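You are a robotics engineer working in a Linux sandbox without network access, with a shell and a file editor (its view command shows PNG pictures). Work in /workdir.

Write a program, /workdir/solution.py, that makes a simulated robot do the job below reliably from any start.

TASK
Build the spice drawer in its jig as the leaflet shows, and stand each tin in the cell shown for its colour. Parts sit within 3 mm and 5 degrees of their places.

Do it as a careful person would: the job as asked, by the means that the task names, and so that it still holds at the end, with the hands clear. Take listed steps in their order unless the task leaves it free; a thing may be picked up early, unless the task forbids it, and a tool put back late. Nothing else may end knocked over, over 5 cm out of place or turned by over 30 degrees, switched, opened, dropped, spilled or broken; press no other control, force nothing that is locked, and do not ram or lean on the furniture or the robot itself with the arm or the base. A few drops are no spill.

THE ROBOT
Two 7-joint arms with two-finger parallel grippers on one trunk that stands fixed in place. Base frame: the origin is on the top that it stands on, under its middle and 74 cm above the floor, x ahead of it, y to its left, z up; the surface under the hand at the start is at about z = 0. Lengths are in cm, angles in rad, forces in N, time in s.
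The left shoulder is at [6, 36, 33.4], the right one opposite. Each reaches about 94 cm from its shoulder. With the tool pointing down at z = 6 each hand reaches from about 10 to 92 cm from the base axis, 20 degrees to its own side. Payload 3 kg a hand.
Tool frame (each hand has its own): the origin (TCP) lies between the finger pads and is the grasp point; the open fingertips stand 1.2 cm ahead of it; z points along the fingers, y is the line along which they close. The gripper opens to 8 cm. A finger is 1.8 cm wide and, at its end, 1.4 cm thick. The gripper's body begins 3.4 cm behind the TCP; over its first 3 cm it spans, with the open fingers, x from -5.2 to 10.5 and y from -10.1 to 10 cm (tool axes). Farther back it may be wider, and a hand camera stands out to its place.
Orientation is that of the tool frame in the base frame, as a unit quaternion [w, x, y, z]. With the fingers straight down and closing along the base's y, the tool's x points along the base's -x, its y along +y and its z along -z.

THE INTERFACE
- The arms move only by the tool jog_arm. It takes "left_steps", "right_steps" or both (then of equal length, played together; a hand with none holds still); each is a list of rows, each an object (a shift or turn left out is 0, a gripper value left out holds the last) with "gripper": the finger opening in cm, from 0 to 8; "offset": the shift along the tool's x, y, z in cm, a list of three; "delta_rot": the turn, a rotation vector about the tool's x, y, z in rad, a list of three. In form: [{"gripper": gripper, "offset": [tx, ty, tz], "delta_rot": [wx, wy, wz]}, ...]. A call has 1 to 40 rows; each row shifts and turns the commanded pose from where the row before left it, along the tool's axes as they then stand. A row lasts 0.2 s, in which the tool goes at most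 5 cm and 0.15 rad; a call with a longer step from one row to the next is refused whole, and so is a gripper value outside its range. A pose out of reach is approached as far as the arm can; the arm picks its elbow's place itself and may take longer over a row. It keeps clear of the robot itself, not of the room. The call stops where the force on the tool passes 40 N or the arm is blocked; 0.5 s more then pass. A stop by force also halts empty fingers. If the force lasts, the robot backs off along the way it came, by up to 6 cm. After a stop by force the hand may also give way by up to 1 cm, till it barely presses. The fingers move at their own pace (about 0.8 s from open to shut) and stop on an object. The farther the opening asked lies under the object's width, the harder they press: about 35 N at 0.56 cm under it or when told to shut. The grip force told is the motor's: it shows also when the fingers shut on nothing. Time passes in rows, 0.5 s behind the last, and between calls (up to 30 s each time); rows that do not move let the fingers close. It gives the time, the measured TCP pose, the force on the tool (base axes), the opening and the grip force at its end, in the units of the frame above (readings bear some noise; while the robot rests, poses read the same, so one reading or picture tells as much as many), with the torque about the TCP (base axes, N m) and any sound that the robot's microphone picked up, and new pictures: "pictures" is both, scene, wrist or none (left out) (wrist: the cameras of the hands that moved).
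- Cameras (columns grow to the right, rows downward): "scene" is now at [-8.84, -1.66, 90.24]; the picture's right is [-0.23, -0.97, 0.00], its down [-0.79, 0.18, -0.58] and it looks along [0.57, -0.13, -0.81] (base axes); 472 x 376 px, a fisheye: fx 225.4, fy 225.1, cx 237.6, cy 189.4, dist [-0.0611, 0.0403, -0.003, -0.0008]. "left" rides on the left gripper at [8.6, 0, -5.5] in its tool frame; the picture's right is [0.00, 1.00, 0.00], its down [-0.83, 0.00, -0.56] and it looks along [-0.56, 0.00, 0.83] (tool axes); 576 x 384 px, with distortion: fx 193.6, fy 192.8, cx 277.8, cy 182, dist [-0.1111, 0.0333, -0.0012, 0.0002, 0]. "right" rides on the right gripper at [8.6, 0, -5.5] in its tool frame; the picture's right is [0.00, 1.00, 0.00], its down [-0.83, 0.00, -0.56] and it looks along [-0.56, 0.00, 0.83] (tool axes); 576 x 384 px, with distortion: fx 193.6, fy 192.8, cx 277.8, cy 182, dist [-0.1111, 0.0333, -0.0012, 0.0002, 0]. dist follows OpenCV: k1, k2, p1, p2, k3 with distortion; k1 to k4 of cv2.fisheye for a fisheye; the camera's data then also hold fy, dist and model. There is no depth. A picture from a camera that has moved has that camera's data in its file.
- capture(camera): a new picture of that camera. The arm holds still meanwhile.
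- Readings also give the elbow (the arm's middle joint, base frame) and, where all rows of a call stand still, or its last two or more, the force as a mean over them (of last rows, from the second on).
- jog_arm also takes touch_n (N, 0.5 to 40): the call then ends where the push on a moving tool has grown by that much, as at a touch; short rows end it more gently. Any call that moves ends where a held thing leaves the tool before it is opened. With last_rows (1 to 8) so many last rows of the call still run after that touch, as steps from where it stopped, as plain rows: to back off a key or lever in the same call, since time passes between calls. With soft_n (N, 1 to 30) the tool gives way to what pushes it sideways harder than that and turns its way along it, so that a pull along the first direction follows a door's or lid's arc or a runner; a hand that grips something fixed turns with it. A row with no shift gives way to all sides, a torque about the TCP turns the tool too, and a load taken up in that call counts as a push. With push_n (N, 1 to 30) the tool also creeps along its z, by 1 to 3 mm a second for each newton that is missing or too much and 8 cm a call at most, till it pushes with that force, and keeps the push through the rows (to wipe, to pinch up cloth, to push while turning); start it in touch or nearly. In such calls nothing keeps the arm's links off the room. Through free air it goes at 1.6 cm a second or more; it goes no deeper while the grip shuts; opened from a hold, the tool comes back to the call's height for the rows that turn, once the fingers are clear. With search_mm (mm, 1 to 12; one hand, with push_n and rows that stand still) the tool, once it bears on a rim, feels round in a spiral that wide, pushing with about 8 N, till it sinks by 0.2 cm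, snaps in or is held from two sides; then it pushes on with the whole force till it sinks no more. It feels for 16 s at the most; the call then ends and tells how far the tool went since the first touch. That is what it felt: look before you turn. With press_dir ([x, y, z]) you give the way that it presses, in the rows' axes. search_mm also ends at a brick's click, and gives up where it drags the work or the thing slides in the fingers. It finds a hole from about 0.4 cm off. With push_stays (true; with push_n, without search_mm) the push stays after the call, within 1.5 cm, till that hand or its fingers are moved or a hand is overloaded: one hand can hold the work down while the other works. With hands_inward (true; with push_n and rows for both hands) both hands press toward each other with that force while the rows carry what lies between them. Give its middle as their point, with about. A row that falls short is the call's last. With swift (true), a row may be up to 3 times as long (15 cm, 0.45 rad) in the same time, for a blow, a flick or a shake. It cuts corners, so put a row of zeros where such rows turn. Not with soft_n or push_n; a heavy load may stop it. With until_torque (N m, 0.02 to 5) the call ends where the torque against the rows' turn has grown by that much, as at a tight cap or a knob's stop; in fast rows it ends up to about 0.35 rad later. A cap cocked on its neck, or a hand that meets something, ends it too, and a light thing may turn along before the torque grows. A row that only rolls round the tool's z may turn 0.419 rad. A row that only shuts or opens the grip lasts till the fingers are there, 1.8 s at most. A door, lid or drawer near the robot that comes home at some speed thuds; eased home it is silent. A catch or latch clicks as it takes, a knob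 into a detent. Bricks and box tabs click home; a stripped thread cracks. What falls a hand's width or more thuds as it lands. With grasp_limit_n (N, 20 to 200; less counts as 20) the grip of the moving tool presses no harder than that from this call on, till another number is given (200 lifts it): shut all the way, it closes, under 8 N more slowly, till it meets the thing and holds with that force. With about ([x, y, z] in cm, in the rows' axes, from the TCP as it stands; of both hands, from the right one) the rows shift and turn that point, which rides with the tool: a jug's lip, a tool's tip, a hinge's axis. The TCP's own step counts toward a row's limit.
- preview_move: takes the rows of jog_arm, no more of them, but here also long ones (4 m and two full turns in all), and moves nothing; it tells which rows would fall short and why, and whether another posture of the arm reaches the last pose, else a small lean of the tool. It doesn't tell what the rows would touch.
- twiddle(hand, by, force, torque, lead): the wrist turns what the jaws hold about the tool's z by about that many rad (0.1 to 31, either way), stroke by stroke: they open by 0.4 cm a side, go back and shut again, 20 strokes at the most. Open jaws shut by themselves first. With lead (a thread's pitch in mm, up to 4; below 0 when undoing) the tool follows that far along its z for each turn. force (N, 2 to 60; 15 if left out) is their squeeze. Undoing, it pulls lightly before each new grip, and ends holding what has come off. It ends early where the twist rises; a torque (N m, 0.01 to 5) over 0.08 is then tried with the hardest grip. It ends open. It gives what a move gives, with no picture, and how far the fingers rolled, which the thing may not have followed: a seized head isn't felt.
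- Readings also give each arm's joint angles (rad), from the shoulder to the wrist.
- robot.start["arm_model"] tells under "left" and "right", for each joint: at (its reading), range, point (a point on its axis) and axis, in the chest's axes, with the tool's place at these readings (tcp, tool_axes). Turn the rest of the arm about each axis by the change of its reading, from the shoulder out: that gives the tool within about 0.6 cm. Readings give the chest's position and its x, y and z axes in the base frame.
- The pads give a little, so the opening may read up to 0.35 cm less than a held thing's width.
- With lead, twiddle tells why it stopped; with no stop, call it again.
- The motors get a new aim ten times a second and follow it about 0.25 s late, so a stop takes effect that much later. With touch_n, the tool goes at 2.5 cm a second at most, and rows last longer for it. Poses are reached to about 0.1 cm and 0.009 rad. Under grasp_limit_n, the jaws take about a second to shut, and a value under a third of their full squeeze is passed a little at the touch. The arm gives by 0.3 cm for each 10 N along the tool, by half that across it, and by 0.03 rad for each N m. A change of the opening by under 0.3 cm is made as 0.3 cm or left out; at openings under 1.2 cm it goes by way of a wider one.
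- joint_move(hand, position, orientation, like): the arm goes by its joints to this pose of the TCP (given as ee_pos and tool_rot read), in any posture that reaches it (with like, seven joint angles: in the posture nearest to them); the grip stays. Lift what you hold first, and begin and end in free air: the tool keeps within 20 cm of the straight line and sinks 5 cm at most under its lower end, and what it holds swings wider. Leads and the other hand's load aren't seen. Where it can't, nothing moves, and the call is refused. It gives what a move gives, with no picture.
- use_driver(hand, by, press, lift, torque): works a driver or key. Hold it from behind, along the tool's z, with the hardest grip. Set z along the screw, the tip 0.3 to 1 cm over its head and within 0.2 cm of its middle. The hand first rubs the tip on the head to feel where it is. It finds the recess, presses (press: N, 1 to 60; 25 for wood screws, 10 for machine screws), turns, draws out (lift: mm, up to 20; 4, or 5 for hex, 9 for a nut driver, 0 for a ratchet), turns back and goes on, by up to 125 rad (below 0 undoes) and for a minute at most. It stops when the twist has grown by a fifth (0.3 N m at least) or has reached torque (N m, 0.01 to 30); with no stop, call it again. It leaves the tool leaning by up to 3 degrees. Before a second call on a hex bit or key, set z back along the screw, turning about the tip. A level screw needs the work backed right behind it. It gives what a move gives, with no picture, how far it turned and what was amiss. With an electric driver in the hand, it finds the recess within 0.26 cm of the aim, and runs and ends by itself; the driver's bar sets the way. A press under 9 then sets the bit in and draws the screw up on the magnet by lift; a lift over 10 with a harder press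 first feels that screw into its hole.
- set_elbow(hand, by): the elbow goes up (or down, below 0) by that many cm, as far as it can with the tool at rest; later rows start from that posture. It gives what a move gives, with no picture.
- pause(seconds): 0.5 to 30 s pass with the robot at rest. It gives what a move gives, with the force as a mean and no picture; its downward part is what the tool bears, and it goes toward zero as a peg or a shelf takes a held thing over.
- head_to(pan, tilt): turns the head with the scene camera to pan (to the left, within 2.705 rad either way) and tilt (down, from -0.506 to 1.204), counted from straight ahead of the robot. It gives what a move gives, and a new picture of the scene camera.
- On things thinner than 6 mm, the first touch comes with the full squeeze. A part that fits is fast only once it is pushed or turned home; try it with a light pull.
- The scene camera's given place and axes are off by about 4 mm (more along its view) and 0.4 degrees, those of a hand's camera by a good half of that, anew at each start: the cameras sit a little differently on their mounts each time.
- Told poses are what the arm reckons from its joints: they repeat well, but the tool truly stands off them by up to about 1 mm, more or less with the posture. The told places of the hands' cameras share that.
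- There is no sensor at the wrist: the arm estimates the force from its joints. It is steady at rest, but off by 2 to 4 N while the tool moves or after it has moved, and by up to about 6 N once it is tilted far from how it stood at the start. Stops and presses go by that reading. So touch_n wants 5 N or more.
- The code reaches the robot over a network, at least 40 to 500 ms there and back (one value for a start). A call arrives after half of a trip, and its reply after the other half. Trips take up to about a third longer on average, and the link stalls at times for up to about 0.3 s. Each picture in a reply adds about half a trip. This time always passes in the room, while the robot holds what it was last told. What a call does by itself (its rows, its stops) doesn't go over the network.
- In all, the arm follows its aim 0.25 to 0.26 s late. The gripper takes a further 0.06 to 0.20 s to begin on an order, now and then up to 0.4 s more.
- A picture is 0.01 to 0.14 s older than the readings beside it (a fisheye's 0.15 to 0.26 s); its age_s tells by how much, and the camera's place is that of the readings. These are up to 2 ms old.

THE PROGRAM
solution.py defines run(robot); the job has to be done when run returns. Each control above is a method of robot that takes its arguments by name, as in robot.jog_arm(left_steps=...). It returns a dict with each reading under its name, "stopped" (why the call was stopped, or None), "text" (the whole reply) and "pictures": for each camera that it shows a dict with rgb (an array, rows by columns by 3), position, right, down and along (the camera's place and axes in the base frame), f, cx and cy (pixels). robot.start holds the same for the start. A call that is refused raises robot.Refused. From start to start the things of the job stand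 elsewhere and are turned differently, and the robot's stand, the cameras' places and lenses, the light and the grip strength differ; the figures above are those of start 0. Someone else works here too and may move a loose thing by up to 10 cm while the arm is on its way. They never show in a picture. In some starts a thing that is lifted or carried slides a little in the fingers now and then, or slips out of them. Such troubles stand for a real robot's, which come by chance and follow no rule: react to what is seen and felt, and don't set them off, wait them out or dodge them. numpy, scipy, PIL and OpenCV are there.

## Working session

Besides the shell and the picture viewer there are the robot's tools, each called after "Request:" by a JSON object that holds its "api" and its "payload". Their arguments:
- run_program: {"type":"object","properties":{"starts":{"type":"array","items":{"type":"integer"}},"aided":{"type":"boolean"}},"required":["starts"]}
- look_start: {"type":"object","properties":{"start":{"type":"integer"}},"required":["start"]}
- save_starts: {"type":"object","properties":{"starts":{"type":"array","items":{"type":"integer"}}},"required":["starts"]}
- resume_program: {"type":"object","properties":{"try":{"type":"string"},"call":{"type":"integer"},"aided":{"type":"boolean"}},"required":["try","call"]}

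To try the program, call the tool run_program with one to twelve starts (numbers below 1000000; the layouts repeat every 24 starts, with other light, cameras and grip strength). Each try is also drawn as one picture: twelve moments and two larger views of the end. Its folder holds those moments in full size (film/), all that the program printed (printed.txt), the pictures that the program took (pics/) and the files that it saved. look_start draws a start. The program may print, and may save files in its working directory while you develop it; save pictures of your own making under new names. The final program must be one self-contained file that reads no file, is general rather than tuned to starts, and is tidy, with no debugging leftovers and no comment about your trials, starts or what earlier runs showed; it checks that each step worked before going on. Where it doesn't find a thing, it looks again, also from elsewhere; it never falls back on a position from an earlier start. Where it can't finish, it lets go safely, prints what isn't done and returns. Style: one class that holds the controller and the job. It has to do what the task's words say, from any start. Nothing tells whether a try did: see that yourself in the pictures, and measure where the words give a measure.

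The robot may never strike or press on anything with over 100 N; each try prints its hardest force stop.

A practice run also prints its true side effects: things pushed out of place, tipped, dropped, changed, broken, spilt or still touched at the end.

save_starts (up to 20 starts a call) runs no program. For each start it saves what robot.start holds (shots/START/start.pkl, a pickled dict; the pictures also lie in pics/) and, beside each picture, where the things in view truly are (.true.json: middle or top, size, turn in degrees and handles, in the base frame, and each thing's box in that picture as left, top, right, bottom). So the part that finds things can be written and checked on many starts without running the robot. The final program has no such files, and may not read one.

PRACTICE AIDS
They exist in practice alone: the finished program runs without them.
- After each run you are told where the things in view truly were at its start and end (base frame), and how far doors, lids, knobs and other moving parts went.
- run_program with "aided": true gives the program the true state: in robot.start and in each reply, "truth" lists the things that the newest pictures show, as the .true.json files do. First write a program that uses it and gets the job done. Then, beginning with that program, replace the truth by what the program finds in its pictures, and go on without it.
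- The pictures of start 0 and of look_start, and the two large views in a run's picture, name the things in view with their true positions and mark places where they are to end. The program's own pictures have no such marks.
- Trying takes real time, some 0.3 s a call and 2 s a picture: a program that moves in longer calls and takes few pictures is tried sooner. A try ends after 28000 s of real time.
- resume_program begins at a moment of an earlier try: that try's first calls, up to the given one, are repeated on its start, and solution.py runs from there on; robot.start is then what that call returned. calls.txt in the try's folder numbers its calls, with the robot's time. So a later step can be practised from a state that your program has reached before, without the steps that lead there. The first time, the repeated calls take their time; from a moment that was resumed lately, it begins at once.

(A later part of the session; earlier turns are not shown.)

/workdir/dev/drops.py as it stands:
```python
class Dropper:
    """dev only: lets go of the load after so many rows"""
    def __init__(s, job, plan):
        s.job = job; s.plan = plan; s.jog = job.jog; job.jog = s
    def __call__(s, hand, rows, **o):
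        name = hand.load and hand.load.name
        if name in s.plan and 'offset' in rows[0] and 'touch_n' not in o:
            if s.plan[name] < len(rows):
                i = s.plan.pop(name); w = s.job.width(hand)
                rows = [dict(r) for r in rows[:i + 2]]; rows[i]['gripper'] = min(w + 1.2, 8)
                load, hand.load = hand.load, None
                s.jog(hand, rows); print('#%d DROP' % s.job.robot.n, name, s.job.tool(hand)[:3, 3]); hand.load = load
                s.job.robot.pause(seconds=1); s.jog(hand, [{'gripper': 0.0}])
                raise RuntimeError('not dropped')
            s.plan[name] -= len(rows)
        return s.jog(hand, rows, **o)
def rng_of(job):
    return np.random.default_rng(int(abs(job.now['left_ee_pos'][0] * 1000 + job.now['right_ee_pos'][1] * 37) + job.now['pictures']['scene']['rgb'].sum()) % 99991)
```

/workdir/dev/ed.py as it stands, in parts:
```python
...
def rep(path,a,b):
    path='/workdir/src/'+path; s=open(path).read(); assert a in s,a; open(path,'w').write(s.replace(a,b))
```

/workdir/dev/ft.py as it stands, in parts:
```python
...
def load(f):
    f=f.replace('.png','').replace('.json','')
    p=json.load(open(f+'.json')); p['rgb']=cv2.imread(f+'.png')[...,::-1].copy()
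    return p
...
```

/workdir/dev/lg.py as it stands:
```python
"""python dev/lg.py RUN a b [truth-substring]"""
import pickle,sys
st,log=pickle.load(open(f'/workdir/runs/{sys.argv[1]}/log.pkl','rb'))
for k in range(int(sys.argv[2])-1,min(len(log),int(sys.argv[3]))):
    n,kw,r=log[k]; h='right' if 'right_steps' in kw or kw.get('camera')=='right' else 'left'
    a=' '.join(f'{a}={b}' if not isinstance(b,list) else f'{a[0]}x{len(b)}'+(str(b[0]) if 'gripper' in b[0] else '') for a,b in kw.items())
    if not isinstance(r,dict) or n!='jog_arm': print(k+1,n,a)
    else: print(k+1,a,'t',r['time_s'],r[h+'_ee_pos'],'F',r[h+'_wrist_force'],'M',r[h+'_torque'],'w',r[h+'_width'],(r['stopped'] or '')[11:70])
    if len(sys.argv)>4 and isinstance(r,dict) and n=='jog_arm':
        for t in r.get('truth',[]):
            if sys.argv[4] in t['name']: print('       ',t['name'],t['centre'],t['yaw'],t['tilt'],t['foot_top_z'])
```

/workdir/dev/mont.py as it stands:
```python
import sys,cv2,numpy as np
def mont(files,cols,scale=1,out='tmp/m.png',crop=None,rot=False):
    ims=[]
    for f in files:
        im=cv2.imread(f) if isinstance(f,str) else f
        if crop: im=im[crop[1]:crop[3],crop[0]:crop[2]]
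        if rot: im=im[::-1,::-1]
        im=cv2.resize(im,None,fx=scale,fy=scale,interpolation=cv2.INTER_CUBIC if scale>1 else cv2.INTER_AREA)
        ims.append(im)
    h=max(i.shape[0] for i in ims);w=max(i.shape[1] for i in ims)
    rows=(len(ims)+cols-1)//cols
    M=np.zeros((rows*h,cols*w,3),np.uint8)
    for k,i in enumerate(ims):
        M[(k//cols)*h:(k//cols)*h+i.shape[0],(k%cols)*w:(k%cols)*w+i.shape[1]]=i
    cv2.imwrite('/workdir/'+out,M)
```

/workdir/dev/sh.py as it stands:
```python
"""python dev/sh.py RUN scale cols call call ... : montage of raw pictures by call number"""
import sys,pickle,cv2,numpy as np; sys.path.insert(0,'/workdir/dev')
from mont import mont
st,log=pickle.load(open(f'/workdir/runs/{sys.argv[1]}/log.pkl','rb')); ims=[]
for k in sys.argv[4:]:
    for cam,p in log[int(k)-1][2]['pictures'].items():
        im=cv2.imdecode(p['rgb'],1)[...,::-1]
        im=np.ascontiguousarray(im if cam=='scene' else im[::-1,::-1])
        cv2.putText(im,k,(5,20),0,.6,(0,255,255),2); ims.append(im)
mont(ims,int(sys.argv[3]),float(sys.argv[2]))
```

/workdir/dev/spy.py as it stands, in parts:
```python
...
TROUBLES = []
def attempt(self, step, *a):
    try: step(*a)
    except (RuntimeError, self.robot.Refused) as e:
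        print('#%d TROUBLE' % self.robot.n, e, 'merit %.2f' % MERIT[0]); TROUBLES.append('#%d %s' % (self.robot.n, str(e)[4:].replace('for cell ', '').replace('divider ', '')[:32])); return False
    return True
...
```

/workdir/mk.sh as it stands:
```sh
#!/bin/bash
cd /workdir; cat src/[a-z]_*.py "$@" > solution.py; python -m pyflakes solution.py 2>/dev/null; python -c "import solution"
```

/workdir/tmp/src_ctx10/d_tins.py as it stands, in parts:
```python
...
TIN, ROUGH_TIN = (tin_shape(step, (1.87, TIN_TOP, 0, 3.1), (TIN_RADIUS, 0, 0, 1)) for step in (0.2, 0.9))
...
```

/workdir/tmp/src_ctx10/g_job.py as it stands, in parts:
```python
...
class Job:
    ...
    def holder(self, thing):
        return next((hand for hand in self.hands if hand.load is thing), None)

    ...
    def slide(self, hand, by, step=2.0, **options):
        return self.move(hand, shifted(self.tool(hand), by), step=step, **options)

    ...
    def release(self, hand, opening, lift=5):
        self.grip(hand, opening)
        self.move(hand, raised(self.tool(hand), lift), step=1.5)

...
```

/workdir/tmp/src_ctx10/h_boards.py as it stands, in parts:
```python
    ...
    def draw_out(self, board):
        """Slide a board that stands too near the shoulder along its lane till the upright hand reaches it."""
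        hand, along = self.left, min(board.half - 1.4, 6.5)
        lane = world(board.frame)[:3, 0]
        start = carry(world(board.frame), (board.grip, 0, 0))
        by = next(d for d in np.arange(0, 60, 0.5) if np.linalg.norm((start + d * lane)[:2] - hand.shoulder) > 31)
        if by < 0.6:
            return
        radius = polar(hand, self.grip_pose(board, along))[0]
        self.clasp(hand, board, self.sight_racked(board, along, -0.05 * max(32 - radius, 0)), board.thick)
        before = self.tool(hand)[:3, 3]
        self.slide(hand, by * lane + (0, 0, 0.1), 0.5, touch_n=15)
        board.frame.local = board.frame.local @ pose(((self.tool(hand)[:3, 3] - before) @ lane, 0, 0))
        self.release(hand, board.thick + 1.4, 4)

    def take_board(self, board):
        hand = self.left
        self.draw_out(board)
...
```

```bash
cd /workdir && python dev/sh.py 031_start69 1.1 2 361 371 && python - <<'E'
import pickle
s,log=pickle.load(open('runs/031_start69/log.pkl','rb'))
for n in (365,372,373):
    print(log[n-1][1]); print(log[n-1][2]['text'][:900]); print()
E
```

```text
{'left_steps': [{'offset': [-0.44, 0.0, -0.04], 'delta_rot': [0.0, 0.0, 0.0]}, {'offset': [-0.44, 0.0, -0.05], 'delta_rot': [0.0, 0.0, 0.0]}, {'offset': [-0.45, 0.0, -0.04], 'delta_rot': [0.0, 0.0, 0.0]}, {'offset': [-0.44, 0.0, -0.05], 'delta_rot': [0.0, 0.0, 0.0]}, {'offset': [-0.44, 0.0, -0.04], 'delta_rot': [0.0, 0.0, 0.0]}, {'offset': [-0.44, 0.0, -0.05], 'delta_rot': [0.0, 0.0, 0.0]}, {'offset': [-0.45, 0.0, -0.04], 'delta_rot': [0.0, 0.0, 0.0]}, {'offset': [-0.44, 0.0, -0.04], 'delta_rot': [0.0, 0.0, 0.0]}, {'offset': [-0.44, 0.0, -0.05], 'delta_rot': [0.0, 0.0, 0.0]}], 'touch_n': 15}
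time_s: 579.2
left_ee_pos: [35.02, 46.9, 3.58]
left_tool_rot: [-0.038, 0.0, 0.999, 0.002]
left_wrist_force: [-1.6, 1.6, 0.5]
left_torque: [-0.38, -0.04, 0.22]
left_width: 0.58
left_grasp_force: 39.9
left_joint angles: [1.744, -0.328, -2.361, 2.819, -1.094, 0.312, 0.443]
left_elbow: [14.41, 50.49, 61.4]
right_ee_pos: [29.84, -61.89, 34.91]
right_tool_rot: [0.001, 0.247, 0.969, 0.002]
right_wrist_force: [-0.2, -0.1, 0.4]
right_torque: [-0.02, 0.16, 0.15]
right_width: 7.97
right_grasp_force: 0.2
right_joint angles: [-0.288, -0.714, -0.476, 2.613, -0.323, 1.201, -0.042]
right_elbow: [-9.59, -35.28, 62.13]
left joints allow a turn about the tool's z of: [4.189, -1.92]
chest position: [0.01, 0.01, 33.39]
chest axes: [[1.0, 0.0, 0.0], [0.0, 1.0, 0.0], [0.0, 0.0, 1.0]]
head pan, tilt: [0.138, 1.038]
stops so far: 2, the hardest at 40 N
stopped in row 3 (left hand): the force on the tool passed i

{'left_steps': [{'offset': [-0.1, 0.03, 2.28], 'delta_rot': [-0.0, -0.004, -0.002]}]}
time_s: 585.4
left_ee_pos: [31.92, 46.9, 8.21]
left_tool_rot: [-0.002, 0.001, 1.0, 0.0]
left_wrist_force: [-0.5, 0.3, 1.0]
left_torque: [-0.1, 0.06, 0.14]
left_width: 1.95
left_grasp_force: 0.0
left_joint angles: [0.6, -0.164, -1.241, 3.032, -0.764, 0.229, 0.112]
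left_elbow: [8.31, 43.91, 65.01]
left hand out of reach, approached as far as the arm can: row 1 (row 1: the arm would meet the robot's body; short by 2.3 cm and 0.0 rad)
right_ee_pos: [29.83, -61.89, 34.9]
right_tool_rot: [0.001, 0.247, 0.969, 0.002]
right_wrist_force: [0.6, -0.5, 2.3]
right_torque: [0.01, 0.2, 0.11]
right_width: 7.97
right_grasp_force: 0.0
right_joint angles: [-0.288, -0.714, -0.476, 2.613, -0.323, 1.201, -0.042]
right_elbow: [-9.59, -35.28, 62.13]
left joints allow a turn about the tool's z of: [0.0, -1.92]
chest position: [0.01, 0.01, 33.39]
chest axes: [[1.0, 0.0, 0.0], [0.0, 1.0, 0.0], [0.0, 0.0, 1.0]]
hea

{'left_steps': [{'offset': [-0.01, 0.0, 0.46], 'delta_rot': [-0.0, -0.0, -0.0]}, {'offset': [-0.0, 0.01, 0.46], 'delta_rot': [-0.0, -0.001, -0.0]}, {'offset': [-0.01, 0.0, 0.45], 'delta_rot': [-0.0, -0.0, -0.001]}, {'offset': [-0.01, 0.0, 0.46], 'delta_rot': [-0.0, -0.001, 0.0]}, {'offset': [-0.0, 0.01, 0.46], 'delta_rot': [-0.0, 0.0, 0.0]}, {'offset': [-0.01, 0.0, 0.46], 'delta_rot': [-0.0, -0.0, -0.0]}, {'offset': [-0.0, 0.0, 0.46], 'delta_rot': [-0.0, -0.001, -0.0]}, {'offset': [-0.01, 0.01, 0.45], 'delta_rot': [-0.0, -0.0, -0.0]}, {'offset': [-0.0, 0.0, 0.46], 'delta_rot': [-0.0, -0.001, -0.001]}, {'offset': [-0.01, 0.01, 0.46], 'delta_rot': [-0.0, 0.0, 0.0]}], 'touch_n': 10}
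time_s: 586.1
left_ee_pos: [31.92, 46.88, 8.06]
left_tool_rot: [-0.002, 0.001, 1.0, 0.0]
left_wrist_force: [-0.4, 0.6, 1.1]
left_torque: [-0.08, 0.08, 0.18]
left_width: 1.95
left_grasp_force: 0.0
left_joint angles: [0.613, -0.155, -1.25, 3.032, -0.752, 0.218, 0.105]
left_elbow: [8.6, 43.71, 64.99]
left hand out of reach, approached as far as the arm can: row 1 (row 1: the arm would meet the robot's body; short by 0.4 cm and 0.0 rad)
right_ee_pos: [29.83, -61.89, 34.9]
right_tool_rot: [0.001, 0.247, 0.969, 0.002]
right_wrist_force: [0.6, -0.6, 2.2]
right_torque: [0.02, 0.21, 0.09]
right_width: 7.97
right_grasp_force: 0.1
right_joint angles: [-0.288, -0.714, -0.476, 2.613, -0.323, 1.201, -0.042]
right_elbow: [-9.59, -35.28, 62.13]
left joints allow a turn about the tool's z of: [0.0, -1.92]
chest position: [0.01, 0.01, 33.39]
chest axes: [[1.0, 0.0, 0.0], [0.0, 1.0, 0.0], [0.0, 0.0, 1.0]]
```

View /workdir/tmp/m.png

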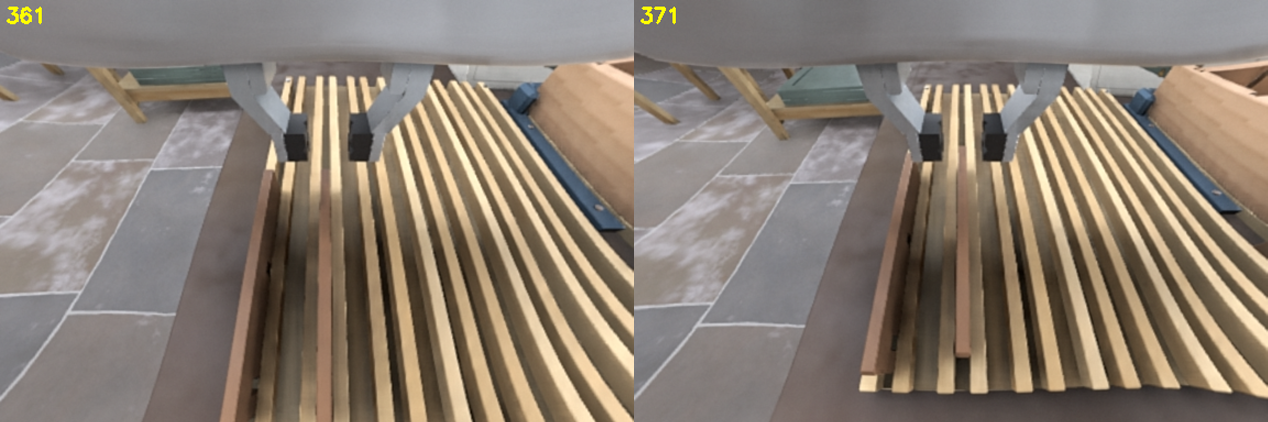

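```bash
cd /workdir && grep -h 'passed its limit' runs/02[6-9]_*/trace.txt runs/03*/trace.txt | cut -c1-50,115-200; grep -l 'passed its limit' runs/02[6-9]_*/trace.txt runs/03*/trace.txt
```

```text
  #319 STOP stopped in row 1 (left hand): the forcter the  [37.54, 39.53, 3.58] [1.5, 2.0, 1.6]
  #683 STOP stopped in row 11 (right hand): the foafter th [65.26, -10.4, 24.52] [-4.7, -1.1, -0.8]
  #705 STOP stopped in row 11 (right hand): the foafter th [65.04, -10.63, 24.43] [-4.6, -0.9, 4.2]
  #708 STOP stopped in row 6 (right hand): the forfter the [52.9, -15.99, 26.11] [-3.8, -2.6, -0.4]
  #730 STOP stopped in row 10 (right hand): the foafter th [64.89, -10.52, 24.4] [-5.1, -1.6, 1.8]
  #733 STOP stopped in row 9 (right hand): the forfter the [51.88, -19.45, 25.38] [-2.9, -2.7, -0.2]
  #745 STOP stopped in row 10 (right hand): the foafter th [62.63, -19.67, 26.17] [-3.0, -0.7, -1.7]
  #752 STOP stopped in row 2 (right hand): the forfter the [55.8, -29.36, 22.04] [-1.3, -0.9, 11.4]
  #227 STOP stopped in row 7 (left hand): the forcter the  [38.58, 11.76, 7.34] [0.4, -1.0, 1.2]
  #263 STOP stopped in row 6 (left hand): the forcter the  [38.61, 42.11, 7.26] [0.3, 0.8, 0.5]
  #883 STOP stopped in row 1 (left hand): the forcter the  [65.97, 32.0, 22.16] [0.5, 1.1, 8.1]
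  #997 STOP stopped in row 11 (left hand): the forfter the [64.03, 38.09, 24.51] [-1.9, -2.2, 2.8]
  #1110 STOP stopped in row 10 (left hand): the foafter the [64.01, 38.07, 24.52] [1.1, -1.9, 2.2]
  #1223 STOP stopped in row 11 (left hand): the foafter the [64.05, 38.06, 24.53] [-0.7, -1.3, 2.0]
  #1226 STOP stopped in row 6 (left hand): the forfter the  [53.34, 37.8, 25.91] [-0.4, -0.3, -0.1]
  #1365 STOP stopped in row 10 (left hand): the foafter the [63.93, 38.2, 24.57] [0.2, 0.0, -0.7]
  #1491 STOP stopped in row 11 (left hand): the foafter the [64.03, 38.16, 24.52] [-0.4, -0.9, 1.0]
  #1630 STOP stopped in row 10 (left hand): the foafter the [64.05, 38.08, 24.56] [-0.6, -1.8, 1.5]
  #179 STOP stopped in row 7 (left hand): the forcter the  [41.1, 17.07, 5.69] [-0.5, -1.1, -0.6]
  #204 STOP stopped in row 6 (left hand): the forcter the  [35.14, 17.11, 5.65] [-0.4, -1.7, -0.3]
  #82 STOP stopped in row 8 (left hand): the forceer the  [38.61, 22.36, 7.25] [0.0, 2.7, 1.2]
  #199 STOP stopped in row 1 (left hand): the forcter the  [34.97, 7.0, 5.61] [-1.0, 2.3, -0.4]
  #184 STOP stopped in row 1 (left hand): the forcter the  [37.5, 43.17, 3.57] [-1.7, -0.2, 1.1]
  #166 STOP stopped in row 18 (left hand): the forfter the [37.56, 35.81, 5.18] [0.2, 0.8, -1.2]
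  #365 STOP stopped in row 3 (left hand): the forcter the  [35.02, 46.9, 3.58] [-1.6, 1.6, 0.5]
  #103 STOP stopped in row 1 (left hand): the forcter the  [37.04, 32.22, 5.28] [0.4, 0.5, -1.2]
runs/028_start26/trace.txt
runs/028_start31/trace.txt
runs/029_start51/trace.txt
runs/029_start52/trace.txt
runs/030_start60/trace.txt
runs/030_start69/trace.txt
runs/031_start69/trace.txt
runs/031_start71/trace.txt
```

```bash
cd /workdir && python dev/lg.py 031_start71 99 108 | cut -c1-200; echo; python dev/lg.py 030_start60 180 188 | cut -c1-200;  echo; python dev/lg.py 030_start69 162 170 | cut -c1-200; echo;  python dev/lg.py 029_start52 78 86 | cut -c1-200; python dev/lg.py 029_start52 196 203 | cut -c1-200
```

```text
99 lx6 t 163.9 [36.93, 32.17, 9.8] F [-1.0, -0.3, 0.0] M [0.13, 0.2, 0.02] w 2.56 
100 capture camera=left
101 lx1 t 165.2 [37.01, 32.23, 7.53] F [-1.2, 0.3, -0.3] M [-0.14, -0.01, -0.02] w 2.56 
102 lx5 touch_n=10 t 166.9 [37.07, 32.24, 5.26] F [-0.9, 0.0, -0.5] M [0.07, 0.13, -0.16] w 2.56 
103 lx1{'gripper': 0.0} t 168.7 [37.04, 32.22, 5.28] F [0.4, 0.5, -1.2] M [0.04, 0.17, -0.13] w 1.16 row 1 (left hand): the force on the tool passed its limit a
104 capture camera=left
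105 lx5 t 170.7 [37.04, 32.19, 12.03] F [-1.3, 0.2, -2.9] M [-0.03, -0.11, -0.09] w 1.16 
106 preview_move lx17
107 lx17 t 175.1 [38.7, -8.26, 14.04] F [-0.5, 1.0, -0.4] M [-0.12, 0.11, 0.06] w 1.16 
108 capture camera=left

180 lx5 touch_n=10 t 334.5 [37.42, 43.29, 3.6] F [-0.1, 1.7, -0.5] M [-0.25, -0.2, 0.11] w 1.99 
181 lx1{'gripper': 0.0} t 335.9 [37.42, 43.28, 3.62] F [0.2, 1.4, 0.0] M [-0.27, -0.26, 0.08] w 0.55 
182 capture camera=left
183 lx6 t 338.4 [37.41, 43.31, 11.98] F [0.2, 2.1, -0.9] M [-0.21, -0.14, -0.09] w 0.55 
184 preview_move lx13
185 lx23 t 344.2 [35.04, 14.0, 10.09] F [0.2, 1.9, -0.7] M [-0.16, -0.38, 0.2] w 0.55 
186 capture camera=left
187 lx2 t 345.9 [34.93, 7.05, 10.2] F [-0.6, 1.1, -0.6] M [0.02, -0.16, -0.03] w 0.55 
188 capture camera=left

162 preview_move lx14
163 lx25 t 246.6 [41.16, 13.71, 10.18] F [-0.4, 0.5, 1.3] M [-0.26, 0.1, 0.12] w 0.51 
164 capture camera=left
165 lx2 t 247.7 [41.27, 6.71, 10.2] F [-0.9, 2.7, -0.2] M [-0.36, 0.03, 0.0] w 0.51 
166 capture camera=left
167 lx5 t 250.7 [41.24, 6.93, 9.37] F [-1.7, 0.1, 1.2] M [-0.14, -0.13, 0.07] w 0.51 
168 capture camera=left
169 lx17 touch_n=15 t 256.1 [41.16, 6.84, 8.08] F [0.0, 1.0, 1.1] M [-0.25, 0.14, 0.1] w 0.51 
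170 capture camera=left

78 lx1{'gripper': 2.4} t 125.8 [38.77, 22.3, 5.47] F [1.2, 1.3, 1.6] M [-0.22, 0.18, 0.1] w 2.38 
79 lx4 t 127.2 [38.73, 22.34, 10.99] F [2.7, 3.0, 0.4] M [-0.37, 0.3, -0.04] w 2.38 
80 lx1{'gripper': 0.0} t 128.4 [38.75, 22.34, 11.0] F [2.7, 3.0, 0.5] M [-0.37, 0.3, -0.04] w 0.0 
81 lx10 touch_n=12 t 131.0 [38.66, 22.3, 7.76] F [2.9, 1.3, -0.4] M [-0.11, 0.33, 0.08] w 0.0 
82 lx13 touch_n=12 t 133.0 [38.61, 22.36, 7.25] F [0.0, 2.7, 1.2] M [-0.22, -0.05, 0.08] w 0.53 row 8 (left hand): the force on the tool passed its limit a
83 lx2 t 134.2 [38.63, 22.32, 11.02] F [2.1, -0.3, 1.9] M [0.09, 0.14, 0.12] w 0.0 
84 lx1{'gripper': 2.5999999999999996} t 135.5 [38.64, 22.32, 11.0] F [1.9, -0.1, 2.0] M [0.07, 0.12, 0.12] w 2.6 
85 preview_move lx7
86 lx7 t 137.6 [43.66, 32.25, 9.72] F [1.3, 1.9, -0.1] M [-0.26, 0.29, 0.15] w 2.6 
196 lx1{'gripper': 1.7999999999999998} t 313.7 [35.25, 7.09, 5.06] F [0.6, 2.2, 1.8] M [-0.21, 0.11, 0.05] w 1.84 
197 lx4 t 315.1 [35.23, 7.1, 10.96] F [0.7, 2.2, -0.4] M [-0.32, 0.17, 0.03] w 1.84 
198 lx1{'gripper': 0.0} t 316.1 [35.25, 7.09, 10.95] F [0.6, 2.1, -0.3] M [-0.31, 0.16, 0.02] w 0.0 
199 lx13 touch_n=12 t 319.3 [35.37, 6.87, 6.16] F [0.5, 2.2, 0.4] M [-0.3, 0.14, 0.17] w 0.0 
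200 lx13 touch_n=12 t 321.8 [35.43, 6.93, 5.64] F [0.5, 0.6, 1.2] M [-0.14, 0.1, 0.13] w 0.0 row 9 (left hand): the force on the tool changed by as much
201 lx3 t 323.0 [35.33, 6.9, 11.02] F [1.8, 1.0, -0.3] M [-0.17, 0.23, -0.01] w 0.0 
202 lx1{'gripper': 2.0} t 324.2 [35.36, 6.9, 10.96] F [1.7, 2.1, 1.1] M [-0.25, 0.21, -0.01] w 1.99 
203 preview_move lx16
```

```bash
cd /workdir/dev && python - <<'E'
from ed import *
rep('../src/h_boards.py', "        self.slide(hand, by * lane + (0, 0, 0.1), 0.5, touch_n=15)\n", "        slid = self.slide(hand, by * lane + (0, 0, 0.1), 0.5, touch_n=15)\n")
rep('../src/h_boards.py', "        self.release(hand, board.thick + 1.4, 4)\n", "        self.release(hand, board.thick + 1.4, 4)\n        if not slid:\n            raise RuntimeError(f'the {board.name} sticks in its lane')\n")
E
cat ed.py; cd ..; grep -n -A3 'slid = self' src/h_boards.py
cat > dev/chaos_t.py <<'E'
def bulk_work(self, things):
    failed = []
    while thing := next(iter([t for t in things if self.holder(t) or not t.frame] + [t for t in things if not t.done]), None):
        thing.steps += 1
        if thing.steps > 9:
            print('#%d GIVEUP' % self.robot.n, thing.name); failed.append(thing.name); things = [t for t in things if t is not thing]
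            if self.holder(thing) or thing.shape is not TIN: break
            continue
        self.attempt(self.unroll, self.right)
        self.attempt(self.locate if not thing.frame else self.move_tin if thing.shape is TIN else self.mount_board, thing)
    TROUBLES[:] = ['%d troubles' % len(TROUBLES)] + ['GIVEUP ' + f for f in failed]
E
cp dev/chaos_t.py dev/chaos_b.py
cat >> dev/chaos_t.py <<'E'
def script(job):
    rng = rng_of(job); plan = {}
    for k in rng.permutation(10)[:7]: plan[job.tins[k].name] = int(rng.integers(2, 9) if rng.random() < 0.8 else rng.integers(9, 20))
    print(plan); Dropper(job, plan)
    if any(job.attempt(job.survey, a) for a in (0, 5, -4)): bulk_work(job, job.boards + job.tins)
    for hand in sorted(job.hands, key=lambda hand: hand.parked): job.attempt(job.clear_away, hand)
E
cat >> dev/chaos_b.py <<'E'
def script(job):
    rng = rng_of(job); plan = {}
    for k in rng.permutation(9)[:6]: plan[job.boards[k].name] = int(rng.integers(2, 9) if rng.random() < 0.8 else rng.integers(9, 16))
    print(plan); Dropper(job, plan)
    if any(job.attempt(job.survey, a) for a in (0, 5, -4)): bulk_work(job, job.boards)
    for hand in sorted(job.hands, key=lambda hand: hand.parked): job.attempt(job.clear_away, hand)
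E
./mk.sh dev/spy.py dev/drops.py dev/chaos_t.py; grep -h "slipped" -B0 runs/029*/trace.txt runs/03*/trace.txt | wc -l; grep -h 'left the tool\|SOUND' runs/029*/trace.txt runs/03*/trace.txt | cut -c1-190
```

```text
def sub(path,a,b,new):
    path='/workdir/src/'+path; s=open(path).read(); i=s.index(a); j=s.index(b,i+1) if b else len(s)
    open(path,'w').write(s[:i]+new+s[j:])
def rep(path,a,b):
    path='/workdir/src/'+path; s=open(path).read(); assert a in s,a; open(path,'w').write(s.replace(a,b))
42:        slid = self.slide(hand, by * lane + (0, 0, 0.1), 0.5, touch_n=15)
43-        board.frame.local = board.frame.local @ pose(((self.tool(hand)[:3, 3] - before) @ lane, 0, 0))
44-        self.release(hand, board.thick + 1.4, 4)
45-        if not slid:
67
  #412 STOP stopped in row 6 (left hand): the held thing left the tool; the commanded pose is now the measured one [33.16, 50.7, 11.17] [-0.6, -0.2, 1.1]
  #279 STOP stopped in row 6 (left hand): the held thing left the tool; the commanded pose is now the measured one [41.76, 36.69, 15.0] [-0.7, 1.5, -0.6]
  #279 SOUND ['heard: thud']
  #476 STOP stopped in row 5 (left hand): the held thing left the tool; the commanded pose is now the measured one [15.74, -15.59, 21.52] [3.0, 2.1, -0.8]
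  #174 STOP stopped in row 5 (left hand): the held thing left the tool; the commanded pose is now the measured one [37.54, 38.3, 9.4] [0.4, -0.1, 0.3]
  #403 STOP stopped in row 5 (right hand): the held thing left the tool; the commanded pose is now the measured one [50.81, -20.09, 16.5] [-0.5, -2.3, 0.3]
  #519 STOP stopped in row 4 (right hand): the held thing left the tool; the commanded pose is now the measured one [41.48, -41.28, 16.47] [0.0, -3.2, 0.3]
  #575 STOP stopped in row 4 (left hand): the held thing left the tool; the commanded pose is now the measured one [18.89, -9.62, 16.37] [0.8, 0.3, -0.3]
  #267 STOP stopped in row 6 (left hand): the held thing left the tool; the commanded pose is now the measured one [31.0, 67.01, 11.91] [1.0, -0.3, 0.3]
  #74 STOP stopped in row 5 (left hand): the held thing left the tool; the commanded pose is now the measured one [36.62, 28.54, 11.18] [-0.8, -1.5, -0.7]
  #110 STOP stopped in row 5 (left hand): the held thing left the tool; the commanded pose is now the measured one [36.67, 28.52, 10.85] [0.3, -0.6, -2.5]
  #224 STOP stopped in row 4 (left hand): the held thing left the tool; the commanded pose is now the measured one [37.49, 35.99, 10.41] [-0.8, -0.5, -1.8]
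  #648 STOP stopped in row 4 (right hand): the held thing left the tool; the commanded pose is now the measured one [49.81, -26.71, 16.54] [1.8, 0.4, 1.7]
  #290 STOP stopped in row 6 (left hand): the held thing left the tool; the commanded pose is now the measured one [41.14, 38.52, 14.99] [0.0, 0.2, 0.5]
  #290 SOUND ['heard: thud']
  #495 STOP stopped in row 5 (right hand): the held thing left the tool; the commanded pose is now the measured one [54.29, -30.77, 16.55] [1.5, -1.3, 0.0]
  #542 STOP stopped in row 7 (right hand): the held thing left the tool; the commanded pose is now the measured one [26.28, -31.98, 6.33] [1.2, -0.8, -0.8]
  #600 STOP stopped in row 6 (left hand): the held thing left the tool; the commanded pose is now the measured one [22.45, -20.63, 5.93] [0.7, 0.6, -0.4]
  #300 STOP stopped in row 4 (left hand): the held thing left the tool; the commanded pose is now the measured one [31.06, 60.78, 8.31] [0.8, -0.2, -2.4]
  #212 STOP stopped in row 4 (left hand): the held thing left the tool; the commanded pose is now the measured one [51.07, 39.4, 15.01] [-0.8, -1.2, 0.0]
  #212 SOUND ['heard: thud']
  #464 STOP stopped in row 3 (left hand): the held thing left the tool; the commanded pose is now the measured one [24.96, -21.26, 16.2] [-0.6, -0.5, -1.5]
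  #407 STOP stopped in row 4 (left hand): the held thing left the tool; the commanded pose is now the measured one [28.92, -27.7, 16.33] [0.1, 0.0, 0.3]
  #471 STOP stopped in row 6 (right hand): the held thing left the tool; the commanded pose is now the measured one [31.57, -28.63, 16.52] [1.9, 2.6, 1.6]
  #403 STOP stopped in row 4 (right hand): the held thing left the tool; the commanded pose is now the measured one [22.07, -41.83, 16.59] [-1.4, -1.7, -1.5]
  #73 STOP stopped in row 5 (left hand): the held thing left the tool; the commanded pose is now the measured one [31.93, 18.5, 12.01] [0.2, 0.1, 0.1]
  #378 STOP stopped in row 6 (left hand): the held thing left the tool; the commanded pose is now the measured one [40.31, -21.05, 16.56] [0.8, 0.9, -0.4]
  #378 SOUND ['heard: thud']
  #248 STOP stopped in row 3 (left hand): the held thing left the tool; the commanded pose is now the measured one [49.82, 42.61, 15.05] [-1.4, 0.7, 0.3]
  #444 STOP stopped in row 11 (right hand): the held thing left the tool; the commanded pose is now the measured one [30.07, -29.4, 24.46] [-2.5, 0.1, 1.7]
  #444 SOUND ['heard: thud']
  #149 STOP stopped in row 4 (left hand): the held thing left the tool; the commanded pose is now the measured one [37.62, 29.49, 9.02] [-1.2, 2.3, -0.2]
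  #627 STOP stopped in row 6 (right hand): the held thing left the tool; the commanded pose is now the measured one [41.98, -29.86, 16.51] [1.0, 0.8, 2.0]
  #627 SOUND ['heard: thud']
  #65 STOP stopped in row 5 (left hand): the held thing left the tool; the commanded pose is now the measured one [36.07, 28.54, 12.05] [0.8, 0.3, -0.7]
  #228 STOP stopped in row 4 (left hand): the held thing left the tool; the commanded pose is now the measured one [37.34, 43.32, 8.68] [0.0, 0.0, 0.1]
  #371 STOP stopped in row 5 (left hand): the held thing left the tool; the commanded pose is now the measured one [35.69, 47.04, 9.34] [-1.0, 0.0, -0.8]
  #135 STOP stopped in row 4 (left hand): the held thing left the tool; the commanded pose is now the measured one [37.62, 35.86, 9.8] [0.4, 0.1, -1.5]
  #593 STOP stopped in row 5 (right hand): the held thing left the tool; the commanded pose is now the measured one [54.9, -28.74, 16.55] [0.6, -0.3, 2.4]
  #418 STOP stopped in row 4 (left hand): the held thing left the tool; the commanded pose is now the measured one [33.68, 50.68, 8.42] [-1.3, 0.9, -0.8]
```

Request:
{"api": "run_program", "payload": {"starts": [73,74,75,76,77,78,79,80]}}

```text
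start 73: the program ran to its end; ended at 1604 s after 988 calls; force stops 1, the hardest at 40 N; side effects: none; picture: runs/032_start73/film.png
truly, at the start (base frame, cm): drawer side middle [37.1, 28.5, 3.2], turned 0.0 degrees; drawer side middle [37.1, 32.2, 3.2], turned 0.0 degrees; drawer back middle [37.5, 35.9, 3.2], turned 0.0 degrees; long divider middle [37.5, 39.6, 2.4], turned 0.0 degrees; long divider middle [37.5, 43.3, 2.4], turned 0.0 degrees; short divider middle [29.0, 47.0, 2.4], turned 0.0 degrees; short divider middle [29.0, 50.7, 2.4], turned 0.0 degrees; short divider middle [45.9, 47.0, 2.4], turned 0.0 degrees; short divider middle [45.9, 50.7, 2.4], turned 0.0 degrees; paprika tin middle [20.1, -41.9, 3.5], turned 85.0 degrees; sage tin middle [15.9, -25.6, 3.5], turned -27.0 degrees; turmeric tin middle [24.8, -21.4, 3.5], turned -140.0 degrees; pepper tin middle [8.2, -10.8, 3.5], turned -40.0 degrees; mace tin middle [47.9, -21.3, 3.5], turned -63.0 degrees; juniper tin middle [33.1, -36.3, 3.5], turned -25.0 degrees; salt tin middle [40.1, -19.5, 3.5], turned -18.0 degrees
truly, at the end (base frame, cm): drawer side middle [39.5, 22.3, 3.4], turned 0.0 degrees; drawer side middle [39.5, -8.4, 3.4], turned 0.0 degrees; drawer back middle [47.5, 7.0, 3.4], turned -90.0 degrees; long divider middle [41.2, 7.0, 2.6], turned -90.0 degrees; long divider middle [35.2, 6.9, 2.6], turned -90.0 degrees; short divider middle [40.6, 10.0, 2.6], turned 0.0 degrees; short divider middle [40.7, 15.9, 2.6], turned 0.0 degrees; short divider middle [40.6, -2.0, 2.6], turned 0.0 degrees; paprika tin middle [44.2, 19.0, 4.3], turned -119.0 degrees; sage tin middle [44.1, 13.0, 4.3], turned 52.0 degrees; turmeric tin middle [44.3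, 7.0, 4.3], turned -138.0 degrees; pepper tin middle [44.2, 0.9, 4.3], turned 11.0 degrees; mace tin middle [44.2, -5.1, 4.3], turned -179.0 degrees; juniper tin middle [38.1, 18.9, 4.3], turned -21.0 degrees; salt tin middle [38.2, 12.9, 4.3], turned -33.0 degrees; cloves tin middle [38.2, 7.0, 4.3], turned -90.0 degrees
END|9|9|cpu 237||14 troubles|GIVEUP tin for cell 10

start 74: the program ran to its end; ended at 781 s after 431 calls; force stops 0; side effects: none; picture: runs/032_start74/film.png
truly, at the start (base frame, cm): drawer side middle [37.1, 28.5, 3.2], turned 0.0 degrees; drawer side middle [37.1, 32.2, 3.2], turned 0.0 degrees; drawer back middle [37.5, 35.9, 3.2], turned 0.0 degrees; long divider middle [37.5, 39.6, 2.4], turned 0.0 degrees; long divider middle [37.5, 43.3, 2.4], turned 0.0 degrees; short divider middle [29.0, 47.0, 2.4], turned 0.0 degrees; short divider middle [29.0, 50.7, 2.4], turned 0.0 degrees; short divider middle [45.9, 47.0, 2.4], turned 0.0 degrees; short divider middle [45.9, 50.7, 2.4], turned 0.0 degrees; paprika tin middle [28.0, -36.7, 3.5], turned -134.0 degrees; sage tin middle [59.5, -24.4, 3.5], turned -97.0 degrees; turmeric tin middle [18.9, -12.3, 3.5], turned -73.0 degrees; pepper tin middle [20.2, -4.6, 3.5], turned -21.0 degrees; mace tin middle [42.9, -44.6, 3.5], turned -119.0 degrees; juniper tin middle [40.0, -19.8, 3.5], turned 16.0 degrees; salt tin middle [20.0, 12.7, 3.5], turned 116.0 degrees
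truly, at the end (base frame, cm): drawer side middle [39.5, 22.3, 3.4], turned 0.0 degrees; drawer side middle [39.5, -8.3, 3.4], turned 0.0 degrees; drawer back middle [47.5, 6.9, 3.4], turned -90.0 degrees; long divider middle [41.2, 7.0, 2.6], turned -90.0 degrees; long divider middle [35.2, 7.1, 2.6], turned -90.0 degrees; short divider middle [40.6, 10.0, 2.6], turned -1.0 degrees; short divider middle [40.6, 16.0, 2.6], turned -1.0 degrees; short divider middle [40.6, -2.0, 2.6], turned -1.0 degrees; short divider middle [40.6, 4.0, 2.6], turned -1.0 degrees; paprika tin middle [33.9, -30.5, 2.3], turned -180.0 degrees; sage tin middle [59.5, -24.4, 3.5], turned -97.0 degrees; turmeric tin middle [18.9, -12.3, 3.5], turned -73.0 degrees; pepper tin middle [20.2, -4.6, 3.5], turned -21.0 degrees; mace tin middle [42.9, -44.6, 3.5], turned -119.0 degrees; juniper tin middle [40.0, -19.8, 3.5], turned 16.0 degrees; salt tin middle [20.0, 12.7, 3.5], turned 116.0 degrees
END|9|0|cpu 107||6 troubles|GIVEUP tin for cell 1

start 75: the program ran to its end; ended at 786 s after 583 calls; force stops 0; side effects: none; picture: runs/032_start75/film.png
truly, at the start (base frame, cm): drawer side middle [37.1, 38.5, 3.2], turned 0.0 degrees; drawer side middle [37.1, 42.2, 3.2], turned 0.0 degrees; drawer back middle [37.5, 45.9, 3.2], turned 0.0 degrees; long divider middle [37.5, 49.6, 2.4], turned 0.0 degrees; long divider middle [37.5, 53.3, 2.4], turned 0.0 degrees; short divider middle [29.0, 57.0, 2.4], turned 0.0 degrees; short divider middle [29.0, 60.7, 2.4], turned 0.0 degrees; short divider middle [45.9, 57.0, 2.4], turned 0.0 degrees; short divider middle [45.9, 60.7, 2.4], turned 0.0 degrees; paprika tin middle [45.0, -23.8, 3.5], turned -83.0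 degrees; sage tin middle [34.3, -33.7, 3.5], turned -7.0 degrees; turmeric tin middle [15.3, -22.8, 3.5], turned 59.0 degrees; pepper tin middle [10.6, 13.7, 3.5], turned -29.0 degrees; mace tin middle [46.1, -12.4, 3.5], turned -100.0 degrees; juniper tin middle [61.2, -13.9, 3.5], turned 146.0 degrees; salt tin middle [26.4, -5.6, 3.5], turned -109.0 degrees
truly, at the end (base frame, cm): drawer side middle [39.5, 32.3, 3.4], turned 0.0 degrees; drawer side middle [39.7, 1.7, 3.4], turned 0.0 degrees; drawer back middle [47.6, 16.9, 3.4], turned -90.0 degrees; long divider middle [41.3, 16.9, 2.6], turned -90.0 degrees; long divider middle [35.2, 16.9, 2.6], turned -90.0 degrees; short divider middle [40.7, 19.9, 2.6], turned 0.0 degrees; short divider middle [40.7, 25.9, 2.6], turned 0.0 degrees; short divider middle [40.7, 7.9, 2.6], turned 0.0 degrees; short divider middle [40.7, 13.9, 2.6], turned 0.0 degrees; paprika tin middle [56.1, -76.1, 3.8], turned -2.0 degrees; sage tin middle [34.3, -33.7, 3.5], turned -7.0 degrees; turmeric tin middle [15.3, -22.8, 3.5], turned 59.0 degrees; pepper tin middle [10.6, 13.7, 3.5], turned -29.0 degrees; mace tin middle [46.1, -12.4, 3.5], turned -100.0 degrees; juniper tin middle [61.2, -13.9, 3.5], turned 146.0 degrees; salt tin middle [26.4, -5.6, 3.5], turned -109.0 degrees
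END|9|0|cpu 179|ValueError('zero-size array to reduction operation minimum which has no identity')|#331 tin 1 has slipped out of the fin|#360 tin 1 lies on the table and may |#380 tin 1 is not between the fingers|#507 right arm was stopped on its way

start 76: the program ran to its end; ended at 1994 s after 1450 calls; force stops 0; side effects: none; picture: runs/032_start76/film.png
truly, at the start (base frame, cm): drawer side middle [37.1, 28.5, 3.2], turned 0.0 degrees; drawer side middle [37.1, 32.2, 3.2], turned 0.0 degrees; drawer back middle [37.5, 35.9, 3.2], turned 0.0 degrees; long divider middle [37.5, 39.6, 2.4], turned 0.0 degrees; long divider middle [37.5, 43.3, 2.4], turned 0.0 degrees; short divider middle [29.0, 47.0, 2.4], turned 0.0 degrees; short divider middle [29.0, 50.7, 2.4], turned 0.0 degrees; short divider middle [45.9, 47.0, 2.4], turned 0.0 degrees; short divider middle [45.9, 50.7, 2.4], turned 0.0 degrees; paprika tin middle [43.0, -38.4, 3.5], turned 115.0 degrees; sage tin middle [7.8, -14.3, 3.5], turned 70.0 degrees; turmeric tin middle [19.9, 13.1, 3.5], turned -162.0 degrees; pepper tin middle [43.1, -27.4, 3.5], turned -135.0 degrees; mace tin middle [31.5, -27.1, 3.5], turned 11.0 degrees; juniper tin middle [23.1, -28.5, 3.5], turned 91.0 degrees; salt tin middle [52.0, -32.1, 3.5], turned 9.0 degrees
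truly, at the end (base frame, cm): drawer side middle [39.7, 22.3, 3.4], turned 0.0 degrees; drawer side middle [39.5, -8.3, 3.4], turned 0.0 degrees; drawer back middle [47.6, 6.9, 3.4], turned -90.0 degrees; long divider middle [41.3, 6.9, 2.6], turned -90.0 degrees; long divider middle [35.3, 7.0, 2.6], turned -90.0 degrees; short divider middle [40.7, 10.0, 2.6], turned 0.0 degrees; short divider middle [40.8, 16.0, 2.6], turned 0.0 degrees; short divider middle [40.7, -2.0, 2.6], turned 0.0 degrees; short divider middle [40.7, 4.0, 2.6], turned 0.0 degrees; paprika tin middle [44.3, 19.1, 4.3], turned 169.0 degrees; sage tin middle [44.6, 12.8, 4.3], turned 153.0 degrees; turmeric tin middle [44.3, 7.1, 4.3], turned -77.0 degrees; pepper tin middle [44.2, 0.9, 4.3], turned -95.0 degrees; mace tin middle [44.2, -5.0, 4.3], turned -47.0 degrees; juniper tin middle [38.3, 19.1, 4.3], turned 117.0 degrees; salt tin middle [38.2, 13.0, 4.3], turned 147.0 degrees
END|9|9|cpu 244||20 troubles|GIVEUP tin for cell 9

start 77: the program ran to its end; ended at 1536 s after 945 calls; force stops 2, the hardest at 40 N; side effects: none; picture: runs/032_start77/film.png
truly, at the start (base frame, cm): drawer side middle [37.1, 23.5, 3.2], turned 0.0 degrees; drawer side middle [37.1, 27.2, 3.2], turned 0.0 degrees; drawer back middle [37.5, 30.9, 3.2], turned 0.0 degrees; long divider middle [37.5, 34.6, 2.4], turned 0.0 degrees; long divider middle [37.5, 38.3, 2.4], turned 0.0 degrees; short divider middle [29.0, 42.0, 2.4], turned 0.0 degrees; short divider middle [29.0, 45.7, 2.4], turned 0.0 degrees; short divider middle [45.9, 42.0, 2.4], turned 0.0 degrees; short divider middle [45.9, 45.7, 2.4], turned 0.0 degrees; paprika tin middle [24.6, -23.5, 3.5],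 turned 174.0 degrees; sage tin middle [50.2, -25.2, 3.5], turned -146.0 degrees; turmeric tin middle [18.3, -37.5, 3.5], turned -5.0 degrees; pepper tin middle [7.1, -12.6, 3.5], turned -89.0 degrees; mace tin middle [25.2, -36.3, 3.5], turned -158.0 degrees; juniper tin middle [40.1, -43.1, 3.5], turned 139.0 degrees; salt tin middle [38.9, -19.9, 3.5], turned -80.0 degrees
truly, at the end (base frame, cm): drawer side middle [39.7, 17.3, 3.4], turned 0.0 degrees; drawer side middle [39.6, -13.3, 3.4], turned 0.0 degrees; drawer back middle [47.7, 2.0, 3.4], turned -90.0 degrees; long divider middle [41.3, 2.0, 2.6], turned -90.0 degrees; long divider middle [35.3, 2.0, 2.6], turned -90.0 degrees; short divider middle [40.8, 11.0, 2.6], turned 0.0 degrees; short divider middle [40.8, -7.0, 2.6], turned 0.0 degrees; short divider middle [40.8, -1.0, 2.6], turned 0.0 degrees; paprika tin middle [44.4, 14.1, 4.3], turned 134.0 degrees; sage tin middle [52.4, -22.3, 2.3], turned 41.0 degrees; turmeric tin middle [44.3, 2.0, 4.3], turned 53.0 degrees; pepper tin middle [44.4, -4.1, 4.3], turned 147.0 degrees; mace tin middle [44.3, -10.1, 4.3], turned -79.0 degrees; juniper tin middle [38.3, 14.0, 4.3], turned -147.0 degrees; salt tin middle [38.3, 7.9, 4.3], turned -50.0 degrees; cloves tin middle [38.3, 1.9, 4.3], turned 174.0 degrees
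END|9|9|cpu 229||18 troubles|GIVEUP tin for cell 2

start 78: the program ran to its end; ended at 839 s after 527 calls; force stops 2, the hardest at 384 N; side effects: none; picture: runs/032_start78/film.png
truly, at the start (base frame, cm): drawer side middle [37.1, 18.5, 3.2], turned 0.0 degrees; drawer side middle [37.1, 22.2, 3.2], turned 0.0 degrees; drawer back middle [37.5, 25.9, 3.2], turned 0.0 degrees; long divider middle [37.5, 29.6, 2.4], turned 0.0 degrees; long divider middle [37.5, 33.3, 2.4], turned 0.0 degrees; short divider middle [29.0, 37.0, 2.4], turned 0.0 degrees; short divider middle [29.0, 40.7, 2.4], turned 0.0 degrees; short divider middle [45.9, 37.0, 2.4], turned 0.0 degrees; short divider middle [45.9, 40.7, 2.4], turned 0.0 degrees; paprika tin middle [37.5, -55.6, 3.5], turned 14.0 degrees; sage tin middle [48.4, -52.8, 3.5], turned 61.0 degrees; turmeric tin middle [9.8, -10.8, 3.5], turned 91.0 degrees; pepper tin middle [41.3, -32.2, 3.5], turned -156.0 degrees; juniper tin middle [20.7, -30.0, 3.5], turned -160.0 degrees; salt tin middle [29.1, -25.1, 3.5], turned -96.0 degrees; cloves tin middle [49.3, -33.8, 3.5], turned -171.0 degrees
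truly, at the end (base frame, cm): drawer side middle [39.7, 12.3, 3.4], turned 0.0 degrees; drawer side middle [39.7, -18.3, 3.4], turned 0.0 degrees; drawer back middle [47.7, -3.0, 3.4], turned -90.0 degrees; long divider middle [41.4, -3.0, 2.6], turned -90.0 degrees; long divider middle [35.4, -3.1, 2.6], turned -90.0 degrees; short divider middle [40.8, 0.0, 2.6], turned 1.0 degrees; short divider middle [38.3, 37.8, 2.1], turned 4.0 degrees; short divider middle [40.8, -12.0, 2.6], turned 1.0 degrees; short divider middle [40.8, -6.0, 2.6], turned 1.0 degrees; paprika tin middle [37.5, -55.6, 3.5], turned 14.0 degrees; sage tin middle [48.4, -52.8, 3.5], turned 61.0 degrees; turmeric tin middle [9.8, -10.8, 3.5], turned 91.0 degrees; pepper tin middle [41.3, -32.2, 3.5], turned -156.0 degrees; mace tin middle [22.1, -47.5, 3.5], turned 97.0 degrees; juniper tin middle [20.7, -30.0, 3.5], turned -160.0 degrees; salt tin middle [29.1, -25.1, 3.5], turned -96.0 degrees
END|8|0|cpu 117||6 troubles|GIVEUP short divider 4

start 79: the program ran to its end; ended at 1814 s after 1195 calls; force stops 1, the hardest at 40 N; side effects: none; picture: runs/032_start79/film.png
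truly, at the start (base frame, cm): drawer side middle [37.1, 48.5, 3.2], turned 0.0 degrees; drawer side middle [37.1, 52.2, 3.2], turned 0.0 degrees; drawer back middle [37.5, 55.9, 3.2], turned 0.0 degrees; long divider middle [37.5, 59.6, 2.4], turned 0.0 degrees; long divider middle [37.5, 63.3, 2.4], turned 0.0 degrees; short divider middle [29.0, 67.0, 2.4], turned 0.0 degrees; short divider middle [29.0, 70.7, 2.4], turned 0.0 degrees; short divider middle [45.9, 67.0, 2.4], turned 0.0 degrees; short divider middle [45.9, 70.7, 2.4], turned 0.0 degrees; paprika tin middle [5.3, 13.3, 3.5], turned 154.0 degrees; sage tin middle [15.9, 20.1, 3.5], turned -121.0 degrees; turmeric tin middle [40.0, 3.4, 3.5], turned -106.0 degrees; pepper tin middle [30.7, -3.4, 3.5], turned -117.0 degrees; mace tin middle [39.3, -9.5, 3.5], turned -112.0 degrees; juniper tin middle [46.9, -22.3, 3.5], turned -55.0 degrees; salt tin middle [25.1, -21.3, 3.5], turned 122.0 degrees
truly, at the end (base frame, cm): drawer side middle [39.5, 42.3, 3.4], turned 0.0 degrees; drawer side middle [39.5, 11.7, 3.4], turned 0.0 degrees; drawer back middle [47.5, 27.0, 3.4], turned -90.0 degrees; long divider middle [41.1, 27.0, 2.6], turned -90.0 degrees; long divider middle [35.1, 27.1, 2.6], turned -90.0 degrees; short divider middle [40.6, 30.0, 2.6], turned -1.0 degrees; short divider middle [40.5, 36.0, 2.6], turned 0.0 degrees; short divider middle [40.6, 18.0, 2.6], turned -1.0 degrees; short divider middle [40.5, 24.0, 2.6], turned -1.0 degrees; paprika tin middle [44.1, 39.1, 4.3], turned -59.0 degrees; sage tin middle [44.2, 33.0, 4.3], turned 107.0 degrees; turmeric tin middle [44.2, 27.1, 4.3], turned -106.0 degrees; pepper tin middle [44.2, 21.1, 4.3], turned -66.0 degrees; mace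 tin middle [44.2, 15.0, 4.3], turned -92.0 degrees; juniper tin middle [38.0, 39.1, 4.3], turned 5.0 degrees; salt tin middle [38.1, 33.1, 4.3], turned 62.0 degrees
END|9|10|cpu 261||14 troubles

start 80: the program ran to its end; ended at 1221 s after 707 calls; force stops 2, the hardest at 64 N; side effects: none; picture: runs/032_start80/film.png
truly, at the start (base frame, cm): drawer side middle [32.1, 28.5, 3.2], turned 0.0 degrees; drawer side middle [32.1, 32.2, 3.2], turned 0.0 degrees; drawer back middle [32.5, 35.9, 3.2], turned 0.0 degrees; long divider middle [32.5, 39.6, 2.4], turned 0.0 degrees; long divider middle [32.5, 43.3, 2.4], turned 0.0 degrees; short divider middle [24.0, 47.0, 2.4], turned 0.0 degrees; short divider middle [24.0, 50.7, 2.4], turned 0.0 degrees; short divider middle [40.9, 47.0, 2.4], turned 0.0 degrees; short divider middle [40.9, 50.7, 2.4], turned 0.0 degrees; paprika tin middle [29.7, -40.1, 3.5], turned -147.0 degrees; sage tin middle [32.3, -26.2, 3.5], turned -134.0 degrees; turmeric tin middle [23.9, -17.5, 3.5], turned -119.0 degrees; pepper tin middle [43.1, -41.6, 3.5], turned -125.0 degrees; mace tin middle [4.9, -22.8, 3.5], turned 28.0 degrees; juniper tin middle [52.3, -26.1, 3.5], turned 46.0 degrees; salt tin middle [14.3, 0.4, 3.5], turned -86.0 degrees
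truly, at the end (base frame, cm): drawer side middle [34.5, 22.3, 3.4], turned 0.0 degrees; drawer side middle [34.5, -8.3, 3.4], turned 0.0 degrees; drawer back middle [42.5, 7.0, 3.4], turned -90.0 degrees; long divider middle [36.2, 7.0, 2.6], turned -90.0 degrees; long divider middle [30.2, 7.1, 2.6], turned -90.0 degrees; short divider middle [35.6, 10.0, 2.6], turned 0.0 degrees; short divider middle [35.6, 16.1, 2.6], turned 0.0 degrees; short divider middle [35.6, -2.0, 2.6], turned 0.0 degrees; short divider middle [35.6, 4.0, 2.6], turned -1.0 degrees; paprika tin middle [39.2, 19.0, 4.3], turned -177.0 degrees; sage tin middle [46.7, -15.6, 3.5], turned -177.0 degrees; turmeric tin middle [39.1, 7.0, 4.3], turned -89.0 degrees; pepper tin middle [44.7, -23.9, 2.3], turned -144.0 degrees; mace tin middle [4.9, -22.8, 3.5], turned 28.0 degrees; juniper tin middle [42.8, -43.0, 3.5], turned 25.0 degrees; salt tin middle [14.3, 0.4, 3.5], turned -86.0 degrees
END|9|2|cpu 228||8 troubles|GIVEUP tin for cell 2|GIVEUP tin for cell 4
```

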